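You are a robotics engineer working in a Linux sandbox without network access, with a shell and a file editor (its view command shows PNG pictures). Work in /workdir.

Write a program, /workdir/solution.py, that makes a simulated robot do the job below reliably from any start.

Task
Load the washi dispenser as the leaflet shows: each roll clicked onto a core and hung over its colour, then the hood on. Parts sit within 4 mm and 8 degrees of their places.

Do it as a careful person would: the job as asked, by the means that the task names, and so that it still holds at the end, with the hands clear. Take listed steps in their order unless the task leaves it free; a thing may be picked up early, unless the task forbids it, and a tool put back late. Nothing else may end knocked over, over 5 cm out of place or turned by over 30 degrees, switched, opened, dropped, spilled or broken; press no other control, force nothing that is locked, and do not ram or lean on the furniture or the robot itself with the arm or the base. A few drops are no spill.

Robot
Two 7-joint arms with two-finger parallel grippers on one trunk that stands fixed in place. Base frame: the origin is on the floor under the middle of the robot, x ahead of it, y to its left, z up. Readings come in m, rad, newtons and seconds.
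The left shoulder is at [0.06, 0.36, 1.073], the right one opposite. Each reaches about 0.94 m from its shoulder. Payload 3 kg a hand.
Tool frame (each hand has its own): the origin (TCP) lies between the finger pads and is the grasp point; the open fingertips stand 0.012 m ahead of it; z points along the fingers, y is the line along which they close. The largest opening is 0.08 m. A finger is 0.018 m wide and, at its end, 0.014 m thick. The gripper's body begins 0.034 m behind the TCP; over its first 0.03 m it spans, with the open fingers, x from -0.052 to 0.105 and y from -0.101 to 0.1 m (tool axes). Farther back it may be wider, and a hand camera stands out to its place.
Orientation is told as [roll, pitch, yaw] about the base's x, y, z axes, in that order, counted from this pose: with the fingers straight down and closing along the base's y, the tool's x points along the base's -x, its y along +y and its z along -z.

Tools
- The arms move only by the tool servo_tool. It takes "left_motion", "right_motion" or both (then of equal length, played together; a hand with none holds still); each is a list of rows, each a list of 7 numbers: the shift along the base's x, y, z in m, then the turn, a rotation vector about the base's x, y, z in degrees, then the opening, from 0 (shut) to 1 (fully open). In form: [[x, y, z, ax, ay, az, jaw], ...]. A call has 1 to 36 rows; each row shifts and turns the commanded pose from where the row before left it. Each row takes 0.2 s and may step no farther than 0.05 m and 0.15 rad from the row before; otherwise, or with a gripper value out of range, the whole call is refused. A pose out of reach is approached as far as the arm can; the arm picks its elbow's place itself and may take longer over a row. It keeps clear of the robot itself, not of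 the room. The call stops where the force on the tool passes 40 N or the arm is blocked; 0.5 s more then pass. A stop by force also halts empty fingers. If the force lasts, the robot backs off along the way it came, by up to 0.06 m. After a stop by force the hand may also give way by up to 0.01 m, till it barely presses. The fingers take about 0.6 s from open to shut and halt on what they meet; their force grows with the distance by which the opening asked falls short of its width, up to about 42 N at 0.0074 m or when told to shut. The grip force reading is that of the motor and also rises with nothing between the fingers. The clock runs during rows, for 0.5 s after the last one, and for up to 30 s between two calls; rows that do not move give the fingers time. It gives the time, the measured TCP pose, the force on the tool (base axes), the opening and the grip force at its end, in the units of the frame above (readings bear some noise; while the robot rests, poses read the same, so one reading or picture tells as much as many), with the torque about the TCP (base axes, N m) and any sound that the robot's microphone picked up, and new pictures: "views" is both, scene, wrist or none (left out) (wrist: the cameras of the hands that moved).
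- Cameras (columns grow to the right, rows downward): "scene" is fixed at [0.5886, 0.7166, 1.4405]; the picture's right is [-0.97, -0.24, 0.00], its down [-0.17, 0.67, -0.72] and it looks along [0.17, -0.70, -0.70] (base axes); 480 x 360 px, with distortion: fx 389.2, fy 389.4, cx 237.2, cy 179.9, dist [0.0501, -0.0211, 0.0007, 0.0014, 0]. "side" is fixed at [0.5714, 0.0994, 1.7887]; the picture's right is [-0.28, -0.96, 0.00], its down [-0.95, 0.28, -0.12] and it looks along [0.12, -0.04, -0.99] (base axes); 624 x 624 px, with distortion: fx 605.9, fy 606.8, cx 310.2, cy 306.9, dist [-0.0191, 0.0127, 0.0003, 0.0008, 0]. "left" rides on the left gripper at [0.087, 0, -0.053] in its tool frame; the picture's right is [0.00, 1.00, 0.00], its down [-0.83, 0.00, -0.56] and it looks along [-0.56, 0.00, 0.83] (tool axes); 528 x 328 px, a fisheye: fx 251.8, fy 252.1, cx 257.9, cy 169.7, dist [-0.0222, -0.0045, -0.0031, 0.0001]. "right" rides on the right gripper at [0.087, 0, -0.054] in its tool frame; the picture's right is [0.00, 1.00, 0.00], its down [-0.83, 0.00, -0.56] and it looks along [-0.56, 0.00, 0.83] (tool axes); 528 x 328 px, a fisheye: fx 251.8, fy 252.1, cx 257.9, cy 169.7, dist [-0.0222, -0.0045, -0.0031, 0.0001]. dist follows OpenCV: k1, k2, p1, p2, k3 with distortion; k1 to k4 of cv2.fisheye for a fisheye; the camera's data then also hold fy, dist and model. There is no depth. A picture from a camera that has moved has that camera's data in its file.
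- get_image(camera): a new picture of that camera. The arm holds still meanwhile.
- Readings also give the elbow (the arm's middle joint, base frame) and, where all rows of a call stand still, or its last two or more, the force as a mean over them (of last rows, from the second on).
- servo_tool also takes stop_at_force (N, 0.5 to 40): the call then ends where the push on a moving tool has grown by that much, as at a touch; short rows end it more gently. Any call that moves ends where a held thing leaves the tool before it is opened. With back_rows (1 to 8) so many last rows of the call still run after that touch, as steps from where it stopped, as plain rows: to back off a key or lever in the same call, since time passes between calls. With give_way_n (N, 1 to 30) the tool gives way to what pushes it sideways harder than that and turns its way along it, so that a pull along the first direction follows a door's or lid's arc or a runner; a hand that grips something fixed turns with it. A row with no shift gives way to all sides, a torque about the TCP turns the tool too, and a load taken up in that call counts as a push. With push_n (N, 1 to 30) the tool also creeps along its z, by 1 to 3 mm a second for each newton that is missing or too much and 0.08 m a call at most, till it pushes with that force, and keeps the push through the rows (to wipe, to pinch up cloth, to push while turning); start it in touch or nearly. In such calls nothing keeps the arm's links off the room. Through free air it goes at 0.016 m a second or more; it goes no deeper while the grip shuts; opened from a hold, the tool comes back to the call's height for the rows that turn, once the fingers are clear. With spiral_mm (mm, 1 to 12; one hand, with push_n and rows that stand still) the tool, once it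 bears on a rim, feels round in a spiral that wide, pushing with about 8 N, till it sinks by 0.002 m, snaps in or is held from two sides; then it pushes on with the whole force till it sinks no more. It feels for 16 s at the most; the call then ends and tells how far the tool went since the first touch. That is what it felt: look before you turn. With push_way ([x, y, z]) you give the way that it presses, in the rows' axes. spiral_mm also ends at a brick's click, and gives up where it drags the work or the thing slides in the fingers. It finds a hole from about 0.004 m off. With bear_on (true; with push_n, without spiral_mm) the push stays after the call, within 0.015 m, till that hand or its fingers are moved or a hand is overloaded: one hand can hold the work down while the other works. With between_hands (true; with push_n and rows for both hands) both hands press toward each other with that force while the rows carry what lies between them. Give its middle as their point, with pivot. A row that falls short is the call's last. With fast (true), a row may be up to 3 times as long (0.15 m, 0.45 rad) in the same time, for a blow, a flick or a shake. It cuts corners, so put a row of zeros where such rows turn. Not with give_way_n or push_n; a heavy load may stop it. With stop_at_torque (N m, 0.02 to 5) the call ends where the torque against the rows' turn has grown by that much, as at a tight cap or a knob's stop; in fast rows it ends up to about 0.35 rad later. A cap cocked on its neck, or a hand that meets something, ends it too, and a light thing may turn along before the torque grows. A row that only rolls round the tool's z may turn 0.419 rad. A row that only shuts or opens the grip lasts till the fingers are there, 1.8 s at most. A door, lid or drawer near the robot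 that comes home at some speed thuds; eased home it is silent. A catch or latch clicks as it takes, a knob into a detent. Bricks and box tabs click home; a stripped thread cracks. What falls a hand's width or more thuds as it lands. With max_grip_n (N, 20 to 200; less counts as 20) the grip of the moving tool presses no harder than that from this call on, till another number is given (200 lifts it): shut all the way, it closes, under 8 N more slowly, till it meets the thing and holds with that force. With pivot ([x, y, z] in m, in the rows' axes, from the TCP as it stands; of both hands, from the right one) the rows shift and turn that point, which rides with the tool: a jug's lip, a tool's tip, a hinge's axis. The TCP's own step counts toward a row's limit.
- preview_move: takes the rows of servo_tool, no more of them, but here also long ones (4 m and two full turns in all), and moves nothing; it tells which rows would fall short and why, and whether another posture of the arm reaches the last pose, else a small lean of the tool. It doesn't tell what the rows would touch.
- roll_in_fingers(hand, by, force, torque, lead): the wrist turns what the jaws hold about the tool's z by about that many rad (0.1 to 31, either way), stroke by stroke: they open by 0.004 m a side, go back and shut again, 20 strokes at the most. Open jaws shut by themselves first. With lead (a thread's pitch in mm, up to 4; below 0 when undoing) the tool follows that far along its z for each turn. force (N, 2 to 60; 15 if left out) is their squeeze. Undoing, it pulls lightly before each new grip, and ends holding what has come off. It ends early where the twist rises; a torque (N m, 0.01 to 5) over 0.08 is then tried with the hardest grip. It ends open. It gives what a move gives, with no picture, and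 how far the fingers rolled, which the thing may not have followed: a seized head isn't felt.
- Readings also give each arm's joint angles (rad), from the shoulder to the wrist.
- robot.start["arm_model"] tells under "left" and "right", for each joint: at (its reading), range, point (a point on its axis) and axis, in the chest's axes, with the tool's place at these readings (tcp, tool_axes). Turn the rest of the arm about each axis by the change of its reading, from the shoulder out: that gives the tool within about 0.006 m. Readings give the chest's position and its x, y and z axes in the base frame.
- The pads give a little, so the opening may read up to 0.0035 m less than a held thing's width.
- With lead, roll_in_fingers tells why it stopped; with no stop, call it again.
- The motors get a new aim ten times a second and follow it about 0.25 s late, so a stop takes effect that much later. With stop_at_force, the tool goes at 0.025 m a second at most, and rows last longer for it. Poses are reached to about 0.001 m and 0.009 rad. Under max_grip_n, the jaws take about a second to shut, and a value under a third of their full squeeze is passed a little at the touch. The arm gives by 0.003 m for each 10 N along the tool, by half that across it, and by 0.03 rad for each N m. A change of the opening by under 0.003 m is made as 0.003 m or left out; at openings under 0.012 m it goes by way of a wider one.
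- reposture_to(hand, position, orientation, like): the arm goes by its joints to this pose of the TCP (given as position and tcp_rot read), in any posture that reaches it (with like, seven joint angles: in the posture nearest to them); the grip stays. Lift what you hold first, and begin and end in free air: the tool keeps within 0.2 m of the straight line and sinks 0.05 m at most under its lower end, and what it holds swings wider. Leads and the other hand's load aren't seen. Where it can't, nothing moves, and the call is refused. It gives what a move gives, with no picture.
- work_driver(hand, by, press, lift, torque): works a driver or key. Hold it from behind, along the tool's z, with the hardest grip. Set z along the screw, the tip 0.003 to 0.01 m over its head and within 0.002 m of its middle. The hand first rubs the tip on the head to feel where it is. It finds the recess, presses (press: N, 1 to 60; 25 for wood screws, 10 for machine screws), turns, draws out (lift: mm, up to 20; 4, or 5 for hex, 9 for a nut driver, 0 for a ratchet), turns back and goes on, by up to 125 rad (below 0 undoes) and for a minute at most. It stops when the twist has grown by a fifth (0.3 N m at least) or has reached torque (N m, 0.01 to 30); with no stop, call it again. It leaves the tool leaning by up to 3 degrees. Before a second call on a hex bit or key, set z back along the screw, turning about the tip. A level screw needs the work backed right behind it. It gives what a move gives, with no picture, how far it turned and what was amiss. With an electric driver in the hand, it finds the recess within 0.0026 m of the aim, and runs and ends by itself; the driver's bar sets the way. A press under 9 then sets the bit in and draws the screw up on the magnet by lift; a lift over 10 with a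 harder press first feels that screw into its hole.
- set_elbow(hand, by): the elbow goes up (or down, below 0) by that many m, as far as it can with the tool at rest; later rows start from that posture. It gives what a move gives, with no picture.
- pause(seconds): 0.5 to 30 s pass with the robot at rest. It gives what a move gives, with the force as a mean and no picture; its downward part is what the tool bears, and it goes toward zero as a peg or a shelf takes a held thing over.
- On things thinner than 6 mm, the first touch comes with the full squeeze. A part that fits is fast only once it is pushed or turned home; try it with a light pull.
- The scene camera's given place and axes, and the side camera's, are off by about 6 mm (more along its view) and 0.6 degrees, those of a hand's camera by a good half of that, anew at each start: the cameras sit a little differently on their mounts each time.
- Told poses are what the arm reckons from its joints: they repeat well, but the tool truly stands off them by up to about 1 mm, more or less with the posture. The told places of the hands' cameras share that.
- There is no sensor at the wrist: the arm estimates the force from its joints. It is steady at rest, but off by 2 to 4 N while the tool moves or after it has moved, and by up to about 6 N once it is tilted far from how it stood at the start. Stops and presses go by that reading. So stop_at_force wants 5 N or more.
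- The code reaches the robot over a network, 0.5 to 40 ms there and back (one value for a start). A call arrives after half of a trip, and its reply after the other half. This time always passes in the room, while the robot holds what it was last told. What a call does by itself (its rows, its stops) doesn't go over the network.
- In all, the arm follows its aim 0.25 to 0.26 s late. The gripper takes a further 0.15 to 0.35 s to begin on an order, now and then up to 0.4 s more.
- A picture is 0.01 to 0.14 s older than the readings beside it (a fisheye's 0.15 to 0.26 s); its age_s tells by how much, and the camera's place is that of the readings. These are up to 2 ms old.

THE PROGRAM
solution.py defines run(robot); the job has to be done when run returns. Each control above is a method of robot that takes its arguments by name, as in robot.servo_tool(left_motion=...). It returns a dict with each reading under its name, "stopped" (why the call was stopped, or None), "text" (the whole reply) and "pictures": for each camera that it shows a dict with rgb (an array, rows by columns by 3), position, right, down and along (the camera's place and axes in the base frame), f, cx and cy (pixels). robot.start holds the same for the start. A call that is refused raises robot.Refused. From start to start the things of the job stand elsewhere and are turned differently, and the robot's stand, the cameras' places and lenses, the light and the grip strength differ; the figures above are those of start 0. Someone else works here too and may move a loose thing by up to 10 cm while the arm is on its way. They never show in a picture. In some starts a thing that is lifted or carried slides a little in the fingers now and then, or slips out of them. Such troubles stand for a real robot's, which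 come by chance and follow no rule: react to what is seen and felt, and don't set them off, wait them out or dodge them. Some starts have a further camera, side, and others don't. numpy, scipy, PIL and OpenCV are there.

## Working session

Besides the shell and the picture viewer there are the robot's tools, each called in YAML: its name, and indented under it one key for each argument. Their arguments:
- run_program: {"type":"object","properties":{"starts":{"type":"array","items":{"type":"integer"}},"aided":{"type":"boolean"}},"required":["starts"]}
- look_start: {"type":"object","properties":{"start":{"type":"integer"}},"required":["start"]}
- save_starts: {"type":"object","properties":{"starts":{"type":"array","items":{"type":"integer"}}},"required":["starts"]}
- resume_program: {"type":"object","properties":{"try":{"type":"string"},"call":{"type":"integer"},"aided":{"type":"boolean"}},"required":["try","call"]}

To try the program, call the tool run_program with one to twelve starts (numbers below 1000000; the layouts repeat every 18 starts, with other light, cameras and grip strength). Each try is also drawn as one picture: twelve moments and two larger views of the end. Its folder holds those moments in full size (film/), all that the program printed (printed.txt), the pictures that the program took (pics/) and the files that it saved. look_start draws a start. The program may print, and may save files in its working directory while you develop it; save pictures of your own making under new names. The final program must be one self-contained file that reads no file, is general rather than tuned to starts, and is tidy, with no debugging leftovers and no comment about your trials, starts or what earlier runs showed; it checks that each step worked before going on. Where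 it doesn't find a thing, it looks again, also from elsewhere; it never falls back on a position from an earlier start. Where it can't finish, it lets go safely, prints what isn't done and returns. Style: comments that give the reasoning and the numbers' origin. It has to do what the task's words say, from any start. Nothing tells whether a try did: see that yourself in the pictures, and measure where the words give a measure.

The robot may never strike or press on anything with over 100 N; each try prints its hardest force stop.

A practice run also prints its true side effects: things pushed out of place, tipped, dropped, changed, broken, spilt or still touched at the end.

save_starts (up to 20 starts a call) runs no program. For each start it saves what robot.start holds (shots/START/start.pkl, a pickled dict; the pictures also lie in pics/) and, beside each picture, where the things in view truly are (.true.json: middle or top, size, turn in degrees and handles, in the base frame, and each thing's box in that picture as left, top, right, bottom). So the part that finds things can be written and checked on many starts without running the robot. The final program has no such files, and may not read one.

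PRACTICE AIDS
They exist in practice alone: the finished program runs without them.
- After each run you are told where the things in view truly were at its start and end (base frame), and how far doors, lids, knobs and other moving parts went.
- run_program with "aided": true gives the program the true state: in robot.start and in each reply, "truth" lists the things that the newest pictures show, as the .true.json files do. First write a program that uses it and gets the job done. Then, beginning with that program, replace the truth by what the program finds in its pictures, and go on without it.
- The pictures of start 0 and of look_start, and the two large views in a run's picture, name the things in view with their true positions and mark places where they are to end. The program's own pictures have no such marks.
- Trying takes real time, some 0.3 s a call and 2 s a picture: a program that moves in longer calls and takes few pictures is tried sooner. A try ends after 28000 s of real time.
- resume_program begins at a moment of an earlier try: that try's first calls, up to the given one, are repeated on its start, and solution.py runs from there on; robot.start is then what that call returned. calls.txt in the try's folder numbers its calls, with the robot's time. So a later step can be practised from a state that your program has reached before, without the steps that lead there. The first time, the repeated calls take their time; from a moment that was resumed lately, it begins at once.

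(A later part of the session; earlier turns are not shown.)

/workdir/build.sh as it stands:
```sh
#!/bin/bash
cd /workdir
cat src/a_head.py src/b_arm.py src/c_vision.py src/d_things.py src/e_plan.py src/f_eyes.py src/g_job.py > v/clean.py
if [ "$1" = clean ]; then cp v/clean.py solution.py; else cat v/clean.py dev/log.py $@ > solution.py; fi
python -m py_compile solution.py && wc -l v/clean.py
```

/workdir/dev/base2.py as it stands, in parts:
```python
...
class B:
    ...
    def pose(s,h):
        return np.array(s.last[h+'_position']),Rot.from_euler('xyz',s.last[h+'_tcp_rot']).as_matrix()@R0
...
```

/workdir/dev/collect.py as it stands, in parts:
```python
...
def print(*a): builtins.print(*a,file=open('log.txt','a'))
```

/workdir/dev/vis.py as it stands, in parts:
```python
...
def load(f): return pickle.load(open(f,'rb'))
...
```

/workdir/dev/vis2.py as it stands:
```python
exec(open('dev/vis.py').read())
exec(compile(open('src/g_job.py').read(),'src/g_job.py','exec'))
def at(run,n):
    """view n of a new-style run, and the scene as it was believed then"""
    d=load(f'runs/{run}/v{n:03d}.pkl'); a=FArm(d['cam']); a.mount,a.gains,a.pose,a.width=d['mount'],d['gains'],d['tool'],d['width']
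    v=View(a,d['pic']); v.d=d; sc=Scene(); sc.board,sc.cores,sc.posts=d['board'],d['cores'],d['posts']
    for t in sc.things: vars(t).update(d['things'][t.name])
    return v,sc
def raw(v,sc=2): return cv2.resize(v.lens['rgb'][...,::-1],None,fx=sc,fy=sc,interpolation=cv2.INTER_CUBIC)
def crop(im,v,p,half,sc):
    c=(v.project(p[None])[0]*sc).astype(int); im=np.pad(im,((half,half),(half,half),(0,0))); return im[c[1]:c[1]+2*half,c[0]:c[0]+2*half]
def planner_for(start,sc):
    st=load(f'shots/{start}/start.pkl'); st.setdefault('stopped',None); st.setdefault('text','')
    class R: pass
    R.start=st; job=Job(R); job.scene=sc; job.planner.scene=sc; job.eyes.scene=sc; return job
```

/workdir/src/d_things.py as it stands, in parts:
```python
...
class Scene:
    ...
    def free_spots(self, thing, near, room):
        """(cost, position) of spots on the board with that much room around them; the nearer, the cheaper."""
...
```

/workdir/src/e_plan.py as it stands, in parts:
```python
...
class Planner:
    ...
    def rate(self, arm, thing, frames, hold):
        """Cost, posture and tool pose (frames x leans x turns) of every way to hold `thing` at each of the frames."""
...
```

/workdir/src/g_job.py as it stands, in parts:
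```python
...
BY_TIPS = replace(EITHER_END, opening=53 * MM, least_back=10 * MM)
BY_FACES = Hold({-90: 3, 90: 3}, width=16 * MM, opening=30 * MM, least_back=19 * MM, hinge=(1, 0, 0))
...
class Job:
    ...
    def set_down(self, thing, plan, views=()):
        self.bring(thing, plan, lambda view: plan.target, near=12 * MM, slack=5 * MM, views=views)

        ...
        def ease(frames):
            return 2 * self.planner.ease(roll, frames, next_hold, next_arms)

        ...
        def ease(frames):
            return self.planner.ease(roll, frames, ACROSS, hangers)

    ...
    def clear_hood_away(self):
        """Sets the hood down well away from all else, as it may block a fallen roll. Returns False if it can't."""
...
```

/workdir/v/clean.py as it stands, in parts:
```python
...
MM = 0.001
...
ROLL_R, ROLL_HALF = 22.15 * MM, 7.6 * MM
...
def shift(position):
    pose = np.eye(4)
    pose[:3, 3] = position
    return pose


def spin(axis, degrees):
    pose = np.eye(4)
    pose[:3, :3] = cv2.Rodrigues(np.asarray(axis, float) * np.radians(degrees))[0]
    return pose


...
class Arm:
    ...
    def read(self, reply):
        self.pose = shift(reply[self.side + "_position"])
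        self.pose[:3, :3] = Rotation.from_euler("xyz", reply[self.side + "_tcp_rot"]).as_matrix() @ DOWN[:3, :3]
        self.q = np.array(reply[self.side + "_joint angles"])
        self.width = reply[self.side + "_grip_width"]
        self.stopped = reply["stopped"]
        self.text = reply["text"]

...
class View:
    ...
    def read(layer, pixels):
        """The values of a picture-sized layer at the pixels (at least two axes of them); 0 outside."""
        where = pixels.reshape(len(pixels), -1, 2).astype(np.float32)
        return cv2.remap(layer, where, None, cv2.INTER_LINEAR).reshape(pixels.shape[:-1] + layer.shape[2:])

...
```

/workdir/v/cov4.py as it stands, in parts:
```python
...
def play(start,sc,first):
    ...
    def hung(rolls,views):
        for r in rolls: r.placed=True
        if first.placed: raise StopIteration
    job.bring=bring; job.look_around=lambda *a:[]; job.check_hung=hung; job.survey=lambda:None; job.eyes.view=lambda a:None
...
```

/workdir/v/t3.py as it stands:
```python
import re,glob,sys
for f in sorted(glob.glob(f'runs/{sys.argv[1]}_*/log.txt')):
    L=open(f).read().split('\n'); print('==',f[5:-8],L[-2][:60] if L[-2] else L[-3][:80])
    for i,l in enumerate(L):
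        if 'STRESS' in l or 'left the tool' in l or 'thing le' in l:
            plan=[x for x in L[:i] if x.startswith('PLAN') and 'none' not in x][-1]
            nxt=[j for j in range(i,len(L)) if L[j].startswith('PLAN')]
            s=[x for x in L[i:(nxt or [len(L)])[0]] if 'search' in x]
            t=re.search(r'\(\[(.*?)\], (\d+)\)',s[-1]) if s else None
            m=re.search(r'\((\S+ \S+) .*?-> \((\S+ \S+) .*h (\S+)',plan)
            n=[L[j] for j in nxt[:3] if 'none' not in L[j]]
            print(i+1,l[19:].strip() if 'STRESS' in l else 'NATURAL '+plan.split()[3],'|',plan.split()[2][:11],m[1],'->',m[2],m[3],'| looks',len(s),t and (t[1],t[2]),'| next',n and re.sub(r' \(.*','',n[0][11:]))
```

```bash
cd /workdir && export OMP_NUM_THREADS=1 OPENBLAS_NUM_THREADS=1 && sed -i 's/StopIteration/ZeroDivisionError/' v/cov4.py && (timeout 570 python v/cov4.py 0 > v/c0.txt 2>&1 & timeout 570 python v/cov4.py 1 > v/c1.txt 2>&1; wait); cat v/c0.txt v/c1.txt | wc -l; head -3 v/c0.txt; cat v/c0.txt v/c1.txt | grep -E 'FAIL|\.\.|[0-9][0-9]s|h:|Error' | cut -c1-150 | head -60
```

```text
62
018_start0 [0.718 0.269 0.769] ('ok', '5s', 'b:FROM_A1 b:HALF_W4 b:ACROSS3 p:FROM_A1 p:HALF_W3 g:BY_FAC10 g:ACROSS1')
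018_start3 [0.537 0.027 0.771] ('ok', '4s', 'p:HALF_W2 p:ACROSS0 h:BY_KNO4 b:BY_FAC7 b:ACROSS1')
018_start6 [0.582 0.055 0.771] ('ok', '1s', 'r:BY_FAC4 r:ACROSS0')
018_start3 [0.537 0.027 0.771] ('ok', '4s', 'p:HALF_W2 p:ACROSS0 h:BY_KNO4 b:BY_FAC7 b:ACROSS1')
0 62 barestand inf ok 23s g:BY_FAC22 g:FROM_A7 g:HALF_W3 g:ACROSS1
2 27 barestand inf ok 22s r:BY_FAC18 r:FROM_A14 r:FROM_A0 r:HALF_W4 r:ACROSS0
4 77 barestand inf ok 32s p:BY_FAC19 p:FROM_A7 p:HALF_W2 p:ACROSS0
14 27 barestand inf FAIL 294s y:FROM_A2 y:HALF_W3 y:ACROSS0 g:FROM_A3 g:FROM_A1 g:HALF_W3 g:ACROSS0 b:FROM_A4 b:FROM_A1 ..16
14 32 barestand inf ok 91s g:FROM_A4 g:FROM_A1 g:HALF_W3 g:ACROSS0 b:FROM_A4 b:FROM_A1 b:HALF_W5 b:ACROSS0 p:FROM_A3 ..18
14 67 barestand inf ok 48s h:BY_KNO3 p:BY_FAC17 p:FROM_A14 p:FROM_A1 p:HALF_W5 p:ACROSS1
0 42 barestand inf ok 14s y:BY_FAC18 y:FROM_A8 y:HALF_W5 y:ACROSS1
2 42 barestand inf ok 28s y:FROM_A1 y:HALF_W4 y:ACROSS0 g:FROM_A6 g:HALF_W4 o:BY_FAC22 o:FROM_A8 o:HALF_W4 o:ACROSS0
6 42 barestand inf ok 48s g:BY_FAC17 g:FROM_A16 g:FROM_A1 g:HALF_W3 g:ACROSS0
6 52 barestand inf ok 30s b:BY_FAC17 b:FROM_A15 b:FROM_A1 b:HALF_W2 b:ACROSS0
4 37 barestand inf ok 17s y:BY_FAC17 y:FROM_A8 y:HALF_W4 y:ACROSS0
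8 22 barestand 12 ok 35s o:BY_FAC18 o:FROM_A8 o:HALF_W4 o:ACROSS0
10 22 barestand inf ok 68s o:FROM_A1 o:HALF_W3 o:ACROSS0 y:FROM_A2 y:HALF_W3 y:ACROSS0 g:FROM_A5 g:HALF_W5 g:ACROSS1 ..19
14 17 stand inf ok 40s o:FROM_A2 o:FROM_A1 o:HALF_W3 o:ACROSS1 y:FROM_A5 y:FROM_A1 y:HALF_W6 y:ACROSS1 g:FROM_A3 ..12
14 22 barestand inf ok 21s o:BY_FAC20 o:FROM_A14 o:FROM_A1 o:HALF_W5 o:ACROSS1
14 27 stand inf ok 52s y:FROM_A5 y:FROM_A1 y:HALF_W3 y:ACROSS0 g:FROM_A3 g:FROM_A1 g:HALF_W6 g:ACROSS1 b:FROM_A4 ..18
14 42 barestand inf ok 25s g:BY_FAC17 g:FROM_A8 g:HALF_W6 g:ACROSS1
14 57 stand inf ok 11s b:BY_FAC8 b:ACROSS0
16 42 barestand 17 ok 27s g:BY_FAC19 g:FROM_A14 g:FROM_A0 g:HALF_W3 g:ACROSS1
1 17 barestand inf ok 23s r:BY_FAC17 r:FROM_A14 r:FROM_A1 r:HALF_W4 r:ACROSS0
1 52 barestand inf ok 23s p:BY_FAC17 p:FROM_A15 p:FROM_A0 p:HALF_W2 p:ACROSS0
3 27 stand inf ok 11s y:FROM_A1 y:HALF_W3 y:ACROSS1 g:FROM_A1 g:HALF_W4 g:ACROSS4 b:FROM_A1 b:HALF_W3 b:ACROSS0 ..14
3 37 barestand inf ok 28s y:BY_FAC18 y:FROM_A14 y:FROM_A1 y:HALF_W5 y:ACROSS0
3 47 stand inf ok 6s b:FROM_A2 b:HALF_W2 b:ACROSS0 p:FROM_A5 p:HALF_W2 p:ACROSS0 h:BY_KNO4 g:ACROSS2
3 57 bare 14 ok 3s h:BY_KNO4 p:FROM_A0 p:HALF_W2 p:ACROSS0
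```

```bash
cd /workdir && export OMP_NUM_THREADS=1 OPENBLAS_NUM_THREADS=1 && cat > v/t6.py <<'E'
exec(open('dev/vis2.py').read())
out=load('v/cov_0.pkl')
start,run,k,kind,T,r=[o for o in out if o[0]==14 and o[2]==27 and o[3]=='barestand'][0]
v,sc=at(run,k); roll=[r for r in sc.rolls if not r.placed][0]; roll.cored=False; roll.pose=T; job=planner_for(start,sc); pl=job.planner
print(T.round(3),r,sc.hood.pose[:3,3],sc.board[:3,3])
for a in job.arms:
    c,q,t=pl.rate(a,roll,[T],BY_FACES); i=np.unravel_index(c.argmin(),c.shape); print(a.side,c.min(),np.isfinite(c).sum(),q[i].round(2),t[i].round(2))
    print([ (h,pl.ease(roll,[T],globals()[h],[a])) for h in('FROM_ABOVE','EITHER_END','BY_TIPS')])
E
python v/t6.py
```

```text
[[ 0.    -0.772  0.636  0.715]
 [ 0.     0.636  0.772  0.292]
 [-1.     0.     0.     0.771]
 [ 0.     0.     0.     1.   ]] {'now': np.float64(inf), 'rim': np.float64(inf), 'narrow': np.float64(inf), 'shallow': np.float64(inf), 'shallow2': np.float64(4.058945828309824), 'face': np.float64(inf), 'nohood': np.float64(inf)} [0.59996558 0.01864718 0.82007799] [0.73914585 0.02312942 0.74867139]
left inf 0 [0. 0. 0. 0. 0. 0. 0.] [[-0.   -0.64 -0.77  0.73]
 [ 0.   -0.77  0.64  0.28]
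 [-1.   -0.    0.    0.77]
 [ 0.    0.    0.    1.  ]]
[('FROM_ABOVE', array([inf])), ('EITHER_END', array([inf])), ('BY_TIPS', array([inf]))]
right inf 0 [0. 0. 0. 0. 0. 0. 0.] [[-0.   -0.64 -0.77  0.73]
 [ 0.   -0.77  0.64  0.28]
 [-1.   -0.    0.    0.77]
 [ 0.    0.    0.    1.  ]]
[('FROM_ABOVE', array([inf])), ('EITHER_END', array([inf])), ('BY_TIPS', array([inf]))]
```

```bash
cd /workdir && cat > dev/force.py <<'E'


# ---- development only: uses the rescue grips where they aren't needed, to practise them
def _force():
    orig=Job.advance; seen=set()
    def advance(self,roll):
        k=self.scene.rolls.index(roll); standing=abs(roll.pose[2,2])<0.2; key=(k,roll.cored,standing)
        if key not in seen:
            seen.add(key)
            spots=[(c,s) for c,s in self.scene.free_spots(roll,roll.pose[:3,3],45*MM) if np.hypot(*(s-roll.pose[:3,3])[:2])>0.03]
            plan=None
            if not roll.cored and k%2==0: plan=self.planner.plan(roll,BY_TIPS,[(c,shift(s+ROLL_HALF*Z)) for c,s in spots])
            elif roll.cored and standing and k%2==1: plan=self.planner.plan(roll,BY_FACES,[(c,shift(s+ROLL_R*Z)@spin(Z,20)@shift(-roll.pose[:3,3])@roll.pose) for c,s in spots])
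            elif roll.cored and not standing and k==5:
                if self.clear_hood_away(): return True
            if plan: self.set_down(roll,plan); return True
        return orig(self,roll)
    Job.advance=advance
_force()
E
sed -i 's/^SEED=0/SEED=1/' dev/stress.py && ./build.sh dev/stress.py dev/force.py
```

```text
1660 v/clean.py
```

run_program:
  starts: [3,4,7,8,14,17]
  aided: true

```text
start 3: the program ran to its end; ended at 1021 s after 535 calls; force stops 0; side effects: none; picture: runs/020_start3/film.png
truly, at the start (base frame, m): tape core middle [0.54, 0.14, 0.79], turned 90.0 degrees; tape core middle [0.54, 0.218, 0.79], turned 90.0 degrees; tape core middle [0.54, 0.296, 0.79], turned 90.0 degrees; tape core middle [0.63, 0.14, 0.79], turned 90.0 degrees; tape core middle [0.63, 0.218, 0.79], turned 90.0 degrees; tape core middle [0.63, 0.296, 0.79], turned 90.0 degrees; dust hood middle [0.464, 0.053, 0.788], turned -92.0 degrees; red washi roll middle [0.468, -0.204, 0.756], turned -81.0 degrees; orange washi roll middle [0.695, -0.168, 0.756], turned 65.0 degrees; yellow washi roll middle [0.52, -0.271, 0.756], turned -73.0 degrees; green washi roll middle [0.63, -0.346, 0.756], turned 90.0 degrees; blue washi roll middle [0.696, -0.243, 0.756], turned -23.0 degrees; purple washi roll middle [0.61, -0.483, 0.747], turned 175.0 degrees; washi dispenser middle [0.59, -0.025, 0.772], turned -90.0 degrees; loading board middle [0.59, -0.025, 0.76], turned -90.0 degrees
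truly, at the end (base frame, m): tape core middle [0.59, -0.009, 0.786], turned 180.0 degrees; tape core middle [0.59, -0.041, 0.786], turned 180.0 degrees; tape core middle [0.59, -0.072, 0.786], turned -180.0 degrees; tape core middle [0.59, 0.053, 0.786], turned -180.0 degrees; tape core middle [0.59, 0.021, 0.786], turned 0.0 degrees; tape core middle [0.59, -0.103, 0.786], turned 180.0 degrees; dust hood middle [0.59, -0.025, 0.795], turned -90.0 degrees; red washi roll middle [0.59, 0.053, 0.786], turned -180.0 degrees; orange washi roll middle [0.59, 0.021, 0.786], turned 0.0 degrees; yellow washi roll middle [0.59, -0.009, 0.786], turned 0.0 degrees; green washi roll middle [0.59, -0.041, 0.786], turned 0.0 degrees; blue washi roll middle [0.59, -0.072, 0.786], turned 0.0 degrees; purple washi roll middle [0.59, -0.103, 0.786], turned 0.0 degrees

start 4: the program ran to its end; ended at 1109 s after 605 calls; force stops 0; side effects: none; picture: runs/020_start4/film.png
truly, at the start (base frame, m): tape core middle [0.69, 0.24, 0.79], turned 90.0 degrees; tape core middle [0.69, 0.318, 0.79], turned 90.0 degrees; tape core middle [0.69, 0.396, 0.79], turned 90.0 degrees; tape core middle [0.78, 0.24, 0.79], turned 90.0 degrees; tape core middle [0.78, 0.318, 0.79], turned 90.0 degrees; tape core middle [0.78, 0.396, 0.79], turned 90.0 degrees; dust hood middle [0.874, 0.074, 0.788], turned 99.0 degrees; red washi roll middle [0.672, -0.181, 0.756], turned -26.0 degrees; orange washi roll middle [0.626, -0.096, 0.756], turned 109.0 degrees; yellow washi roll middle [0.623, -0.354, 0.747], turned 58.0 degrees; green washi roll middle [0.78, -0.246, 0.756], turned 90.0 degrees; blue washi roll middle [0.828, -0.365, 0.747], turned 65.0 degrees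; purple washi roll middle [0.882, -0.246, 0.756], turned -139.0 degrees; washi dispenser middle [0.74, 0.075, 0.772], turned -90.0 degrees; loading board middle [0.74, 0.075, 0.76], turned -90.0 degrees
truly, at the end (base frame, m): tape core middle [0.741, 0.153, 0.786], turned -1.0 degrees; tape core middle [0.741, 0.091, 0.786], turned 0.0 degrees; tape core middle [0.742, -0.001, 0.786], turned -180.0 degrees; tape core middle [0.741, 0.122, 0.786], turned 0.0 degrees; tape core middle [0.742, 0.06, 0.786], turned 0.0 degrees; tape core middle [0.741, 0.029, 0.786], turned 180.0 degrees; dust hood middle [0.742, 0.076, 0.795], turned 90.0 degrees; red washi roll middle [0.741, 0.153, 0.786], turned 179.0 degrees; orange washi roll middle [0.741, 0.122, 0.786], turned 180.0 degrees; yellow washi roll middle [0.741, 0.091, 0.786], turned 0.0 degrees; green washi roll middle [0.742, 0.06, 0.786], turned 180.0 degrees; blue washi roll middle [0.741, 0.029, 0.786], turned 0.0 degrees; purple washi roll middle [0.742, -0.001, 0.786], turned 0.0 degrees

start 7: the program ran to its end; ended at 1738 s after 922 calls; force stops 1, the hardest at 40 N; side effects: none; picture: runs/020_start7/film.png
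truly, at the start (base frame, m): tape core middle [0.64, 0.14, 0.79], turned 90.0 degrees; tape core middle [0.64, 0.218, 0.79], turned 90.0 degrees; tape core middle [0.64, 0.296, 0.79], turned 90.0 degrees; tape core middle [0.73, 0.14, 0.79], turned 90.0 degrees; tape core middle [0.73, 0.218, 0.79], turned 90.0 degrees; tape core middle [0.73, 0.296, 0.79], turned 90.0 degrees; dust hood middle [0.841, 0.103, 0.788], turned 104.0 degrees; red washi roll middle [0.876, -0.136, 0.747], turned 169.0 degrees; orange washi roll middle [0.814, -0.052, 0.756], turned 58.0 degrees; yellow washi roll middle [0.662, -0.279, 0.756], turned -48.0 degrees; green washi roll middle [0.73, -0.346, 0.756], turned 90.0 degrees; blue washi roll middle [0.56, -0.24, 0.756], turned -49.0 degrees; purple washi roll middle [0.601, 0.084, 0.756], turned -175.0 degrees; washi dispenser middle [0.69, -0.025, 0.772], turned -90.0 degrees; loading board middle [0.69, -0.025, 0.76], turned -90.0 degrees
truly, at the end (base frame, m): tape core middle [0.677, 0.053, 0.786], turned -175.0 degrees; tape core middle [0.681, 0.021, 0.786], turned -175.0 degrees; tape core middle [0.688, -0.07, 0.786], turned 5.0 degrees; tape core middle [0.683, -0.008, 0.786], turned -175.0 degrees; tape core middle [0.685, -0.039, 0.786], turned 5.0 degrees; tape core middle [0.691, -0.101, 0.786], turned -175.0 degrees; dust hood middle [0.684, -0.024, 0.795], turned 95.0 degrees; red washi roll middle [0.677, 0.053, 0.786], turned -175.0 degrees; orange washi roll middle [0.681, 0.021, 0.786], turned -175.0 degrees; yellow washi roll middle [0.683, -0.008, 0.786], turned -175.0 degrees; green washi roll middle [0.685, -0.039, 0.786], turned -175.0 degrees; blue washi roll middle [0.688, -0.07, 0.786], turned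 -175.0 degrees; purple washi roll middle [0.691, -0.101, 0.786], turned 5.0 degrees

start 8: the program ran to its end; ended at 1129 s after 560 calls; force stops 0; side effects: none; picture: runs/020_start8/film.png
truly, at the start (base frame, m): tape core middle [0.54, 0.14, 0.79], turned 90.0 degrees; tape core middle [0.54, 0.218, 0.79], turned 90.0 degrees; tape core middle [0.54, 0.296, 0.79], turned 90.0 degrees; tape core middle [0.63, 0.14, 0.79], turned 90.0 degrees; tape core middle [0.63, 0.218, 0.79], turned 90.0 degrees; tape core middle [0.63, 0.296, 0.79], turned 90.0 degrees; dust hood middle [0.742, -0.34, 0.785], turned 77.0 degrees; red washi roll middle [0.444, -0.36, 0.756], turned -149.0 degrees; orange washi roll middle [0.498, -0.027, 0.756], turned -34.0 degrees; yellow washi roll middle [0.757, -0.073, 0.753], turned 64.0 degrees; green washi roll middle [0.63, -0.346, 0.756], turned 90.0 degrees; blue washi roll middle [0.717, -0.187, 0.756], turned 11.0 degrees; purple washi roll middle [0.67, 0.062, 0.756], turned -178.0 degrees; washi dispenser middle [0.59, -0.025, 0.772], turned -90.0 degrees; loading board middle [0.59, -0.025, 0.76], turned -90.0 degrees; dispenser leaflet middle [0.913, -0.059, 0.873], turned -88.0 degrees
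truly, at the end (base frame, m): tape core middle [0.592, 0.052, 0.786], turned 0.0 degrees; tape core middle [0.591, -0.009, 0.786], turned 0.0 degrees; tape core middle [0.591, -0.07, 0.786], turned 180.0 degrees; tape core middle [0.591, 0.022, 0.786], turned 180.0 degrees; tape core middle [0.592, -0.04, 0.786], turned 0.0 degrees; tape core middle [0.592, -0.102, 0.786], turned 180.0 degrees; dust hood middle [0.592, -0.025, 0.795], turned 90.0 degrees; red washi roll middle [0.592, 0.052, 0.786], turned -180.0 degrees; orange washi roll middle [0.591, 0.021, 0.786], turned 0.0 degrees; yellow washi roll middle [0.591, -0.009, 0.786], turned 0.0 degrees; green washi roll middle [0.592, -0.04, 0.786], turned 0.0 degrees; blue washi roll middle [0.591, -0.07, 0.786], turned 0.0 degrees; purple washi roll middle [0.592, -0.102, 0.786], turned 0.0 degrees

start 14: the program ran to its end; ended at 1522 s after 788 calls; force stops 0; side effects: none; picture: runs/020_start14/film.png
truly, at the start (base frame, m): tape core middle [0.69, 0.19, 0.79], turned 90.0 degrees; tape core middle [0.69, 0.268, 0.79], turned 90.0 degrees; tape core middle [0.69, 0.346, 0.79], turned 90.0 degrees; tape core middle [0.78, 0.19, 0.79], turned 90.0 degrees; tape core middle [0.78, 0.268, 0.79], turned 90.0 degrees; tape core middle [0.78, 0.346, 0.79], turned 90.0 degrees; dust hood middle [0.6, 0.019, 0.788], turned 99.0 degrees; red washi roll middle [0.811, -0.125, 0.756], turned 177.0 degrees; orange washi roll middle [0.72, -0.234, 0.756], turned -90.0 degrees; yellow washi roll middle [0.87, -0.257, 0.756], turned -128.0 degrees; green washi roll middle [0.78, -0.296, 0.756], turned 90.0 degrees; blue washi roll middle [0.627, -0.395, 0.747], turned -36.0 degrees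; purple washi roll middle [0.649, -0.308, 0.756], turned 67.0 degrees; washi dispenser middle [0.74, 0.025, 0.772], turned -90.0 degrees; loading board middle [0.74, 0.025, 0.76], turned -90.0 degrees
truly, at the end (base frame, m): tape core middle [0.737, 0.103, 0.786], turned -180.0 degrees; tape core middle [0.738, 0.04, 0.786], turned 0.0 degrees; tape core middle [0.739, -0.053, 0.786], turned 0.0 degrees; tape core middle [0.738, 0.071, 0.786], turned 0.0 degrees; tape core middle [0.739, 0.01, 0.786], turned 0.0 degrees; tape core middle [0.738, -0.022, 0.786], turned -179.0 degrees; dust hood middle [0.738, 0.024, 0.795], turned 90.0 degrees; red washi roll middle [0.737, 0.103, 0.786], turned 0.0 degrees; orange washi roll middle [0.738, 0.071, 0.786], turned -180.0 degrees; yellow washi roll middle [0.738, 0.04, 0.786], turned -180.0 degrees; green washi roll middle [0.739, 0.01, 0.786], turned -180.0 degrees; blue washi roll middle [0.738, -0.022, 0.786], turned 1.0 degrees; purple washi roll middle [0.739, -0.053, 0.786], turned -180.0 degrees

start 17: the program ran to its end; ended at 1165 s after 580 calls; force stops 0; side effects: washi roll4 on the floor; washi core5 on the floor; picture: runs/020_start17/film.png
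truly, at the start (base frame, m): tape core middle [0.64, 0.24, 0.79], turned 90.0 degrees; tape core middle [0.64, 0.318, 0.79], turned 90.0 degrees; tape core middle [0.64, 0.396, 0.79], turned 90.0 degrees; tape core middle [0.73, 0.24, 0.79], turned 90.0 degrees; tape core middle [0.73, 0.318, 0.79], turned 90.0 degrees; tape core middle [0.73, 0.396, 0.79], turned 90.0 degrees; dust hood middle [0.836, 0.072, 0.788], turned -111.0 degrees; red washi roll middle [0.596, 0.05, 0.756], turned -34.0 degrees; orange washi roll middle [0.571, 0.191, 0.756], turned 10.0 degrees; yellow washi roll middle [0.706, -0.351, 0.747], turned -23.0 degrees; green washi roll middle [0.73, -0.246, 0.756], turned 90.0 degrees; blue washi roll middle [0.837, -0.313, 0.747], turned -152.0 degrees; purple washi roll middle [0.804, -0.091, 0.756], turned -65.0 degrees; washi dispenser middle [0.69, 0.075, 0.772], turned -90.0 degrees; loading board middle [0.69, 0.075, 0.76], turned -90.0 degrees
truly, at the end (base frame, m): tape core middle [0.691, 0.153, 0.786], turned 180.0 degrees; tape core middle [0.691, 0.091, 0.786], turned 1.0 degrees; tape core middle [0.64, 0.396, 0.79], turned 90.0 degrees; tape core middle [0.691, 0.123, 0.786], turned 0.0 degrees; tape core middle [0.691, 0.06, 0.786], turned 0.0 degrees; tape core middle [0.372, 0.006, 0.022], turned 178.0 degrees; dust hood middle [0.836, 0.072, 0.788], turned -111.0 degrees; red washi roll middle [0.691, 0.153, 0.786], turned 0.0 degrees; orange washi roll middle [0.691, 0.123, 0.786], turned 0.0 degrees; yellow washi roll middle [0.691, 0.091, 0.786], turned 1.0 degrees; green washi roll middle [0.691, 0.06, 0.786], turned 0.0 degrees; blue washi roll middle [0.372, 0.006, 0.022], turned -2.0 degrees; purple washi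 roll middle [0.804, -0.09, 0.756], turned -65.0 degrees
Not finished: the blue roll was not found. Not in place: blue roll, purple roll, hood.
```

```bash
cd /workdir; sed -i "s/l\[19:\].strip() if/l[19:].strip()[:52] if/; s/,m\[1\],'->',m\[2\],m\[3\],/,/; s/re.sub(r' \\\\(.\*','',n\[0\]\[11:\])/re.sub(r' \\\\(.*|<advance| roll','',n[0][11:])/" v/t3.py; python v/t3.py 020 | tr -d "'" | cut -c1-190; grep -E '!! (posture|reposture)|leant' runs/020_*/log.txt | cut -c1-220
```

```text
== 020_start14 DONE t=1517 cpu 198 views 162
39 red roll False row 14 of 24 [0.738 0.056 0.846] | toward_core | looks 2 (0.746, 0.041, 0.803, 0) | next toward_core red 0.3s FROM_ABOVE left cost 0.3
51 red roll False row 6 of 10 [0.699 0.167 0.841] | toward_core | looks 2 (0.702, 0.155, 0.77, 50) | next []
106 red roll True row 22 of 30 [ 0.661 -0.116  0.851] | toward_bay< | looks 2 (0.661, -0.145, 0.763, 161) | next toward_bay red 11.8s HALF_WAY left cost 10.7
187 orange roll True row 2 of 14 [0.622 0.201 0.847] | toward_bay< | looks 2 (0.624, 0.2, 0.771, 90) | next toward_bay orange 0.1s ACROSS left cost 3.0
213 yellow roll False row 5 of 6 [ 0.857 -0.218  0.814] | advance | looks 2 (0.859, -0.212, 0.756, 0) | next shift_aside<toward_core yellow 6.4s FROM_ABOVE right cost 5.4
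234 yellow roll False row 12 of 28 [ 0.655 -0.026  0.844 | toward_core | looks 2 (0.688, -0.033, 0.761, 169) | next shift_aside<toward_core yellow 1.2s FROM_ABOVE right cost 8.0
275 yellow roll True row 2 of 14 [ 0.678 -0.137  0.837] | toward_bay< | looks 2 (0.696, -0.136, 0.771, 90) | next toward_bay yellow 0.1s ACROSS right cost 0.4
301 green roll False row 6 of 13 [ 0.699 -0.236  0.81 ] | shift_aside | looks 2 (0.716, -0.248, 0.756, 0) | next shift_aside<toward_core green 5.7s FROM_ABOVE right cost 3.0
423 purple roll False row 7 of 36 [ 0.621 -0.207  0.856] | toward_core | looks 2 (0.622, -0.219, 0.756, 0) | next  toward_core purple 0.2s FROM_ABOVE left cost 1.6
435 purple roll False row 13 of 34 [ 0.638 -0.063  0.845 | toward_core | looks 2 (0.62, -0.112, 0.771, 90) | next []
463 purple roll False row 18 of 29 [ 0.61  -0.079  0.815 | shift_aside | looks 2 (0.615, -0.097, 0.756, 180) | next  toward_core purple 0.2s FROM_ABOVE left cost 0.8
505 NATURAL purple | toward_bay< | looks 2 (0.61, -0.002, 0.763, 19) | next  toward_bay purple 0.1s ACROSS left cost 8.9
550 hood  row 8 of 18 [ 0.714 -0.134  0.895] | cover | looks 2 (0.695, -0.225, 0.788, 0) | next  cover hood 0.3s BY_KNOB right cost 1.2
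== 020_start17 <run_path>.Unfinished: the blue roll was not found
39 red roll False row 8 of 16 [0.6   0.124 0.845] | toward_core | looks 2 (0.596, 0.108, 0.756, 0) | next toward_core red 0.3s FROM_ABOVE left cost 0.6
63 red roll True row 21 of 26 [0.572 0.003 0.821] | toward_bay< | looks 2 (0.562, -0.03, 0.763, 161) | next toward_bay red 0.1s ACROSS left cost 7.2
129 orange roll True row 11 of 11 [0.692 0.122 0.838] | toward_bay< | looks 2 (0.691, 0.123, 0.786, 90) | next advance yellow 0.8s BY_TIPS right cost 1.8
151 yellow roll False row 9 of 12 [ 0.612 -0.211  0.812] | shift_aside | looks 2 (0.623, -0.225, 0.756, 0) | next toward_core yellow 0.3s FROM_ABOVE left cost 1.7
184 yellow roll True row 9 of 11 [0.691 0.09  0.837] | toward_bay< | looks 2 (0.691, 0.091, 0.786, 90) | next shift_aside<toward_core green 5.7s FROM_ABOVE right cost 3.0
214 green roll False row 3 of 30 [ 0.65  -0.166  0.844] | toward_core | looks 2 (0.651, -0.167, 0.756, 0) | next toward_core green 0.3s FROM_ABOVE left cost 1.6
238 green roll True row 32 of 36 [ 0.589 -0.008  0.851] | toward_bay< | looks 2 (0.592, 0.031, 0.763, 19) | next toward_bay green 0.5s HALF_WAY left cost 5.3
287 green roll True row 2 of 10 [0.586 0.036 0.837] | toward_bay< | looks 2 (0.585, 0.034, 0.771, 90) | next toward_bay green 0.1s ACROSS left cost 0.3
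352 blue roll True row 7 of 10 [0.683 0.025 0.838] | toward_bay< | looks 34 (0.372, 0.006, 0.022, 90) | next []
== 020_start3 DONE t=1017 cpu 125 views 115
30 red roll False row 5 of 5 [ 0.469 -0.165  0.815] | advance | looks 2 (0.47, -0.166, 0.756, 0) | next oward_core red 0.3s FROM_ABOVE left cost 0.6
54 red roll True row 13 of 26 [0.675 0.147 0.821] | toward_bay< | looks 2 (0.688, 0.154, 0.763, 19) | next toward_bay red 0.1s ACROSS left cost 17.4
90 NATURAL orange | toward_core | looks 2 (0.662, 0.043, 0.756, 0) | next toward_core orange 0.3s FROM_ABOVE left cost 1.2
123 orange roll True row 3 of 8 [ 0.491 -0.139  0.838] | advance | looks 2 (0.485, -0.17, 0.763, 161) | next toward_bay orange 0.1s ACROSS left cost 11.2
159 yellow roll False row 4 of 5 [ 0.49  -0.265  0.815] | advance | looks 2 (0.488, -0.265, 0.756, 0) | next toward_core yellow 0.3s FROM_ABOVE right cost 0.8
222 green roll True row 28 of 31 [ 0.69  -0.107  0.836] | toward_bay< | looks 2 (0.718, -0.107, 0.771, 90) | next advance green 0.2s BY_FACES right cost 3.6
234 green roll True row 5 of 7 [ 0.712 -0.144  0.838] | advance | looks 2 (0.711, -0.132, 0.771, 90) | next toward_bay green 0.1s ACROSS right cost 0.9
260 blue roll False row 4 of 6 [ 0.67  -0.225  0.815] | advance | looks 2 (0.674, -0.228, 0.756, 0) | next toward_core blue 0.3s FROM_ABOVE right cost 1.6
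287 blue roll True row 13 of 36 [0.522 0.158 0.861] | toward_bay< | looks 2 (0.516, 0.173, 0.763, 19) | next toward_bay blue 15.6s HALF_WAY left cost 9.1
299 blue roll True row 4 of 23 [0.513 0.175 0.868] | toward_bay< | looks 2 (0.517, 0.172, 0.763, 19) | next toward_bay blue 15.6s HALF_WAY left cost 9.0
354 NATURAL hood | clear_hood_ | looks 2 (0.464, 0.053, 0.788, 0) | next toward_bay purple 0.4s HALF_WAY left cost 2.4
== 020_start4 DONE t=1104 cpu 112 views 125
30 red roll False row 3 of 5 [ 0.699 -0.166  0.814] | advance | looks 2 (0.69, -0.171, 0.756, 0) | next oward_core red 0.3s FROM_ABOVE left cost 1.6
54 red roll True row 15 of 27 [0.643 0.183 0.821] | toward_bay< | looks 2 (0.627, 0.199, 0.763, 19) | next toward_bay red 0.1s ACROSS left cost 9.7
67 red roll True row 4 of 25 [0.629 0.194 0.826] | toward_bay< | looks 2 (0.638, 0.191, 0.763, 19) | next toward_bay red 0.1s ACROSS right cost 8.9
117 orange roll True row 20 of 23 [ 0.639 -0.008  0.831] | toward_bay< | looks 2 (0.644, -0.006, 0.771, 90) | next advance orange 0.2s BY_FACES left cost 3.5
162 NATURAL yellow | toward_core | looks 2 (0.626, -0.188, 0.756, 0) | next toward_core yellow 0.3s FROM_ABOVE left cost 0.9
195 yellow roll True row 3 of 12 [ 0.64  -0.001  0.837] | toward_bay< | looks 2 (0.603, -0.004, 0.771, 90) | next toward_bay yellow 0.1s ACROSS left cost 0.4
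316 blue roll True row 10 of 11 [0.742 0.029 0.837] | toward_bay< | looks 2 (0.741, 0.029, 0.786, 90) | next shift_aside<toward_core purple 8.7s FROM_ABOVE right cost 6.1
342 purple roll False row 10 of 31 [ 0.682 -0.015  0.844 | toward_core | looks 2 (0.682, -0.034, 0.756, 0) | next toward_core purple 0.3s FROM_ABOVE left cost 1.2
354 purple roll False row 23 of 27 [0.689 0.387 0.845] | toward_core | looks 2 (0.698, 0.35, 0.756, 180) | next toward_core purple 0.2s FROM_ABOVE left cost 1.7
366 purple roll False row 7 of 8 [0.69  0.395 0.848] | toward_core | looks 2 (0.689, 0.396, 0.791, 180) | next toward_core purple 0.2s FROM_ABOVE left cost 0.0
392 hood  row 15 of 19 [ 0.739 -0.162  0.901] | clear_hood_ | looks 2 (0.744, -0.165, 0.788, 0) | next toward_bay purple 0.8s HALF_WAY left cost 3.7
== 020_start7 DONE t=1734 cpu 159 views 205
74 orange roll False row 3 of 22 [ 0.813 -0.053  0.847] | toward_core | looks 2 (0.816, -0.051, 0.756, 0) | next toward_core orange 0.2s FROM_ABOVE right cost 1.9
86 orange roll False row 19 of 22 [0.641 0.214 0.847] | toward_core | looks 2 (0.647, 0.207, 0.797, 47) | next toward_core orange 0.2s FROM_ABOVE left cost 1.2
126 NATURAL orange | toward_bay< | looks 2 (0.562, -0.083, 0.763, 161) | next toward_bay orange 1.8s HALF_WAY right cost 4.8
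156 orange roll True row 18 of 30 [0.657 0.013 0.837] | toward_bay< | looks 2 (0.618, 0.033, 0.763, 19) | next toward_bay orange 1.2s HALF_WAY left cost 7.8
232 yellow roll False row 4 of 26 [ 0.686 -0.265  0.847] | toward_core | looks 2 (0.69, -0.266, 0.756, 0) | next toward_core yellow 0.2s FROM_ABOVE right cost 3.0
244 yellow roll False row 3 of 26 [ 0.686 -0.266  0.849] | toward_core | looks 2 (0.689, -0.264, 0.756, 0) | next toward_core yellow 0.2s FROM_ABOVE right cost 3.0
268 yellow roll True row 20 of 28 [ 0.783 -0.082  0.831] | toward_bay< | looks 2 (0.787, -0.11, 0.763, 161) | next toward_bay yellow 10.4s HALF_WAY right cost 7.0
307 NATURAL green | shift_aside | looks 2 (0.729, -0.346, 0.756, 0) | next shift_aside<toward_core green 9.1s FROM_ABOVE right cost 3.9
349 green roll True row 4 of 7 [ 0.56  -0.006  0.831] | advance | looks 2 (0.58, -0.026, 0.771, 90) | next toward_bay green 0.1s ACROSS right cost 0.6
375 blue roll False row 3 of 5 [ 0.589 -0.246  0.815] | advance | looks 2 (0.575, -0.243, 0.756, 0) | next toward_core blue 0.2s FROM_ABOVE left cost 1.1
436 hood  row 28 of 28 [ 0.569 -0.246  0.89 ] | clear_hood_ | looks 2 (0.57, -0.245, 0.788, 0) | next  toward_bay purple 4.3s HALF_WAY left cost 4.1
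475 purple roll True row 5 of 12 [ 0.635 -0.039  0.853] | toward_bay< | looks 2 (0.613, -0.058, 0.763, 161) | next  toward_bay purple 0.2s ACROSS right cost 15.1
== 020_start8 DONE t=1125 cpu 194 views 116
181 green roll True row 6 of 7 [ 0.475 -0.091  0.832] | advance | looks 2 (0.489, -0.131, 0.763, 161) | next toward_bay green 7.3s HALF_WAY left cost 6.0
193 green roll True row 11 of 33 [ 0.5   -0.143  0.824] | toward_bay< | looks 2 (0.495, -0.136, 0.763, 19) | next toward_bay green 0.1s ACROSS right cost 7.9
238 blue roll False row 6 of 30 [ 0.683 -0.15   0.845] | toward_core | looks 2 (0.685, -0.153, 0.756, 0) | next toward_core blue 0.2s FROM_ABOVE right cost 1.4
266 blue roll True row 9 of 35 [0.53  0.22  0.841] | toward_bay< | looks 2 (0.499, 0.285, 0.763, 161) | next toward_bay blue 0.1s ACROSS left cost 12.9
335 purple roll True row 26 of 37 [ 0.593 -0.138  0.861] | toward_bay< | looks 2 (0.586, -0.094, 0.807, 37) | next toward_bay purple 0.1s ACROSS right cost 4.9
349 purple roll True row 5 of 14 [ 0.544 -0.108  0.835] | toward_bay< | looks 2 (0.501, -0.045, 0.763, 161) | next toward_bay purple 3.0s HALF_WAY right cost 9.1
420 hood  row 20 of 22 [ 0.591 -0.025  0.895] | cover | looks 2 (0.582, -0.044, 0.815, 12) | next  cover hood 0.2s BY_KNOB right cost 1.9
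runs/020_start14/log.txt:   !! reposture left [ 0.638 -0.157  0.938] None it found no way there; nothing moved [ 1.38  1.04 -0.8   1.22 -0.13  1.02 -1.3 ] [ 0.72  0.91  0.02  1.02 -0.01  1.22 -0.04]
runs/020_start17/log.txt:   !! posture right move<travel<look<find dev 0.02 room 0.007 [-0.56  0.64  1.13  2.2   0.43  0.33  1.55] [-0.56  0.65  1.13  2.2   0.42  0.32  1.56]
runs/020_start17/log.txt:   !! posture right move<travel<pick<pick1 dev 0.01 room 0.007 [-0.3   0.69  0.33  1.83 -0.34  0.68 -0.18] [-0.31  0.69  0.34  1.83 -0.35  0.67 -0.18]
runs/020_start8/log.txt:      play left 1 6 aim [ 0.7043 -0.1412  0.7737] err [ 0.5 -0.8  3.8] F [-0.8, 2.6, -0.8] w 0.043 ['the left wrist leant on something, up to 16 N', 'heard: pop'] !!!
runs/020_start8/log.txt:      play left 1 aim [ 0.7043 -0.1412  0.7737] err [ 0.4 -1.8  4.7] F [-0.9, 3.6, -0.9] w 0.0454 ['the left wrist leant on something, up to 22 N'] !!!
runs/020_start8/log.txt:      play left 1 aim [ 0.7043 -0.1412  0.7737] err [ 0.1 -1.3  3.3] F [-0.9, 2.1, 0.5] w 0.0645 ['the left wrist leant on something, up to 20 N'] !!!
runs/020_start8/log.txt:      play left 4 aim [ 0.7043 -0.1412  0.8287] err [ 0.1 -0.1 -0.1] F [-0.1, 2.8, -1.7] w 0.0645 ['the left wrist leant on something, up to 15 N'] !!!
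```

```bash
cd /workdir && grep -n -E '!!!' runs/020_*/log.txt | grep -v -E 'STRESS|missing after' | cut -c10-190
```

```text
start14/log.txt:42:    search red roll 0.7s (0.7629 0.0330 0.7798 t10) ag 0.83 sight 0.55 ev 30 err [ 16.9  -8.  -23.2] tilt 0 !!! ([0.746, 0.041, 0.803], 0)
start14/log.txt:54:    search red roll 0.2s (0.7031 0.1542 0.7662 t47) ag 0.82 sight 0.92 ev 47 err [ 1.1 -0.8 -3.8] tilt 50 !!! ([0.702, 0.155, 0.77], 50)
start14/log.txt:77:    in_hand red roll ag 0.62 slid [ 9.  -7.8 -2.9] turned 10.3 err [ 9.  -9.3 -3.7] tilt 1 !!!
start14/log.txt:79:    lower 6.8 !!!
start14/log.txt:82:    in_hand red roll ag 0.88 slid [-6.4  0.   1.2] turned 5.1 err [ 4.3 -8.9 -0.1] tilt 7 !!!
start14/log.txt:249:    lower 4.2 !!!
start14/log.txt:259:    lower 6.9 !!!
start14/log.txt:278:    search yellow roll 0.4s (0.6973 -0.1370 0.7671 t90) ag 1.00 sight 1.00 ev 36 err [ 1.3 -1.  -3.9] tilt 90 !!! ([0.696, -0.136, 0.771], 90)
start14/log.txt:584:    lower 4.5 !!!
start14/log.txt:589:    lower 4.6 !!!
start14/log.txt:594:    lower 4.3 !!!
start14/log.txt:599:    lower 4.4 !!!
start14/log.txt:604:    lower 36.3 !!!
start14/log.txt:609:    lower 37.3 !!!
start17/log.txt:132:    search orange roll 4.7s (0.6801 0.1190 0.7838 t102) ag 0.64 sight 0.81 ev 20 err [-10.9  -4.   -2.2] tilt 90 !!! ([0.691, 0.123, 0.786], 90)
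start17/log.txt:217:    search green roll 0.2s (0.6500 -0.1675 0.7599 t8) ag 0.91 sight 1.00 ev 64 err [-1.  -0.5  3.9] tilt 0 !!! ([0.651, -0.167, 0.756], 0)
start17/log.txt:264:    confirm green roll !!! LOST ag 0.11 sight 1.00 (0.5894 0.0337 0.7699 t90) ([0.629, 0.049, 0.771], 90)
start17/log.txt:268:    search green roll 3.9s (0.6313 0.0491 0.7679 t91) ag 0.77 sight 1.00 ev 26 err [ 2.3  0.1 -3.1] tilt 90 !!! ([0.629, 0.049, 0.771], 90)
start17/log.txt:358:    search blue roll 0.3s (0.6846 0.0349 0.7615 t85) ag 0.88 sight 0.37 ev 13 err [312.6  28.9 739.5] tilt 90 !!! ([0.372, 0.006, 0.022], 90)
start17/log.txt:361:    search blue roll 8.1s (0.6719 0.0402 0.7522 t79) ag 0.57 sight 0.44 ev 18 err [299.9  34.2 730.2] tilt 90 !!! ([0.372, 0.006, 0.022], 90)
start17/log.txt:424:!!! ENDED Traceback (most recent call last):
start3/log.txt:70:    lower 2.6 !!!
start3/log.txt:225:    search green roll 0.3s (0.7208 -0.1070 0.7665 t90) ag 0.93 sight 1.00 ev 24 err [ 2.8  0.  -4.5] tilt 90 !!! ([0.718, -0.107, 0.771], 90)
start3/log.txt:237:    search green roll 0.3s (0.7128 -0.1318 0.7666 t91) ag 0.97 sight 1.00 ev 30 err [ 1.8  0.2 -4.4] tilt 90 !!! ([0.711, -0.132, 0.771], 90)
start3/log.txt:276:    lower 5.6 !!!
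start4/log.txt:57:    search red roll 0.4s (0.6293 0.1994 0.7596 t157) ag 0.92 sight 1.00 ev 68 err [ 2.3  0.4 -3.4] tilt 19 !!! ([0.627, 0.199, 0.763], 19)
start4/log.txt:120:    search orange roll 0.3s (0.6451 -0.0057 0.7658 t90) ag 1.00 sight 1.00 ev 30 err [ 1.1  0.3 -5.2] tilt 90 !!! ([0.644, -0.006, 0.771], 90)
start4/log.txt:198:    search yellow roll 0.3s (0.6030 -0.0043 0.7658 t91) ag 0.92 sight 1.00 ev 42 err [-0.  -0.3 -5.2] tilt 90 !!! ([0.603, -0.004, 0.771], 90)
start4/log.txt:319:    search blue roll 1.7s (0.7336 0.0283 0.7991 t94) ag 0.62 sight 1.00 ev 24 err [-7.4 -0.7 13.1] tilt 90 !!! ([0.741, 0.029, 0.786], 90)
start4/log.txt:369:    search purple roll 0.4s (0.6926 0.3965 0.7866 t31) ag 0.87 sight 0.77 ev 54 err [ 3.6  0.5 -4.4] tilt 180 !!! ([0.689, 0.396, 0.791], 180)
start4/log.txt:457:    lower 6.4 !!!
start7/log.txt:102:    lower 14.2 !!!
start7/log.txt:171:    confirm orange roll !!! LOST ag 0.13 sight 0.62 (0.6176 0.0332 0.7635 t19) ([0.621, 0.01, 0.763], 19)
start7/log.txt:187:    confirm orange roll !!! LOST ag 0.12 sight 0.73 (0.6205 0.0101 0.7637 t19) ([0.634, -0.037, 0.763], 19)
start7/log.txt:352:    search green roll 0.3s (0.5843 -0.0281 0.7645 t95) ag 0.80 sight 1.00 ev 29 err [ 4.3 -2.1 -6.5] tilt 90 !!! ([0.58, -0.026, 0.771], 90)
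start7/log.txt:439:    search hood 5.2s (0.5619 -0.2389 0.8313 t1) ag 0.70 sight 1.00 ev 211 err [-7.3  6.2 10.3] tilt 0 dyaw 0.1 !!! ([0.57, -0.245, 0.788], 0)
start7/log.txt:462:    confirm purple roll !!! LOST ag 0.10 sight 1.00 (0.5696 0.0156 0.7695 t90) ([0.602, 0.002, 0.771], 90)
start7/log.txt:466:    search purple roll 0.4s (0.6032 0.0011 0.7679 t95) ag 0.90 sight 1.00 ev 34 err [ 1.2 -0.9 -3.1] tilt 90 !!! ([0.602, 0.002, 0.771], 90)
start7/log.txt:529:    confirm hood True ag 0.68 sight 0.95 (0.5624 -0.2444 0.8252 t2) moved 8.3 mm 2.3 deg err [-4.5  0.9  4.2] tilt 0 dyaw -1.4 !!!
start7/log.txt:532:    confirm hood True ag 0.69 sight 0.97 (0.5620 -0.2447 0.8250 t3) moved 0.5 mm 0.3 deg err [-4.7  0.5  4.1] tilt 0 dyaw -1.4 !!!
start7/log.txt:536:    in_hand hood ag 0.31 slid [1.1 0.4 0.7] turned 1.5 err [-4.1 -0.8  4. ] tilt 2 dyaw -1.8 !!!
start7/log.txt:539:    lower 16.3 !!!
start7/log.txt:541:    in_hand hood ag 0.32 slid [-0.3  0.2 -4.8] turned 4.8 err [-5.9  0.3  3.6] tilt 6 dyaw -4.9 !!!
start7/log.txt:544:    lower 16.3 !!!
start7/log.txt:546:    in_hand hood ag 0.33 slid [-0.5  0.6 -4.6] turned 3.9 err [-6.   0.9  4.6] tilt 5 dyaw -4.5 !!!
start7/log.txt:549:    lower 16.5 !!!
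start7/log.txt:554:    lower 16.2 !!!
start7/log.txt:556:    in_hand hood ag 0.29 slid [-0.   0.2 -2.9] turned 4.0 err [-5.5  0.1  5.8] tilt 4 dyaw -4.4 !!!
start7/log.txt:559:    lower 48.7 !!!
start7/log.txt:561:    in_hand hood ag 0.29 slid [ 0.1  0.1 -3.2] turned 1.2 err [-3.7  0.6  5.5] tilt 5 dyaw -5.0 !!!
start7/log.txt:564:    lower 17.6 !!!
start7/log.txt:566:    lower 4.9 !!!
start7/log.txt:584:    confirm hood True ag 0.50 sight 0.95 (0.5608 -0.2437 0.8253 t4) moved 5.3 mm 1.4 deg err [-6.5 -0.1  4.4] tilt 0 dyaw -6.6 !!!
start7/log.txt:587:    confirm hood True ag 0.49 sight 0.97 (0.5646 -0.2448 0.8221 t1) moved 5.1 mm 3.2 deg err [-4.2 -0.1  1.1] tilt 0 dyaw -6.1 !!!
start7/log.txt:616:    lower 40.0 !!!
start7/log.txt:618:    in_hand hood ag 0.32 slid [-0.6 -0.6  2.2] turned 3.3 err [-3.6 -1.2  1.2] tilt 2 dyaw -6.3 !!!
start7/log.txt:621:    lower 4.3 !!!
start7/log.txt:626:    lower 4.8 !!!
start7/log.txt:631:    lower 4.3 !!!
start7/log.txt:636:    lower 4.2 !!!
start7/log.txt:641:    lower 4.4 !!!
start7/log.txt:671:    lower 3.6 !!!
start7/log.txt:676:    lower 3.4 !!!
start7/log.txt:681:    lower 3.4 !!!
start7/log.txt:686:    lower 11.9 !!!
start7/log.txt:691:    lower 4.9 !!!
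start7/log.txt:696:    lower 3.1 !!!
start7/log.txt:726:    lower 3.6 !!!
start7/log.txt:731:    lower 3.9 !!!
start7/log.txt:736:    lower 4.1 !!!
start7/log.txt:741:    lower 4.1 !!!
start7/log.txt:746:    lower 5.6 !!!
start7/log.txt:751:    lower 5.0 !!!
start7/log.txt:774:    confirm hood !!! LOST ag 0.44 sight 0.97 (0.5667 -0.2466 0.8205 t1) ([0.566, -0.247, 0.788], 0)
start8/log.txt:283:    confirm blue roll !!! LOST ag 0.05 sight 0.97 (0.4981 0.2850 0.7641 t159) ([0.501, 0.311, 0.763], 161)
start8/log.txt:298:      play left 1 6 aim [ 0.7043 -0.1412  0.7737] err [ 0.5 -0.8  3.8] F [-0.8, 2.6, -0.8] w 0.043 ['the left wrist leant on something, up to 16 N', 'heard: pop']
start8/log.txt:300:      play left 1 aim [ 0.7043 -0.1412  0.7737] err [ 0.4 -1.8  4.7] F [-0.9, 3.6, -0.9] w 0.0454 ['the left wrist leant on something, up to 22 N'] !!!
start8/log.txt:301:      play left 1 aim [ 0.7043 -0.1412  0.7737] err [ 0.1 -1.3  3.3] F [-0.9, 2.1, 0.5] w 0.0645 ['the left wrist leant on something, up to 20 N'] !!!
start8/log.txt:302:      play left 4 aim [ 0.7043 -0.1412  0.8287] err [ 0.1 -0.1 -0.1] F [-0.1, 2.8, -1.7] w 0.0645 ['the left wrist leant on something, up to 15 N'] !!!
```

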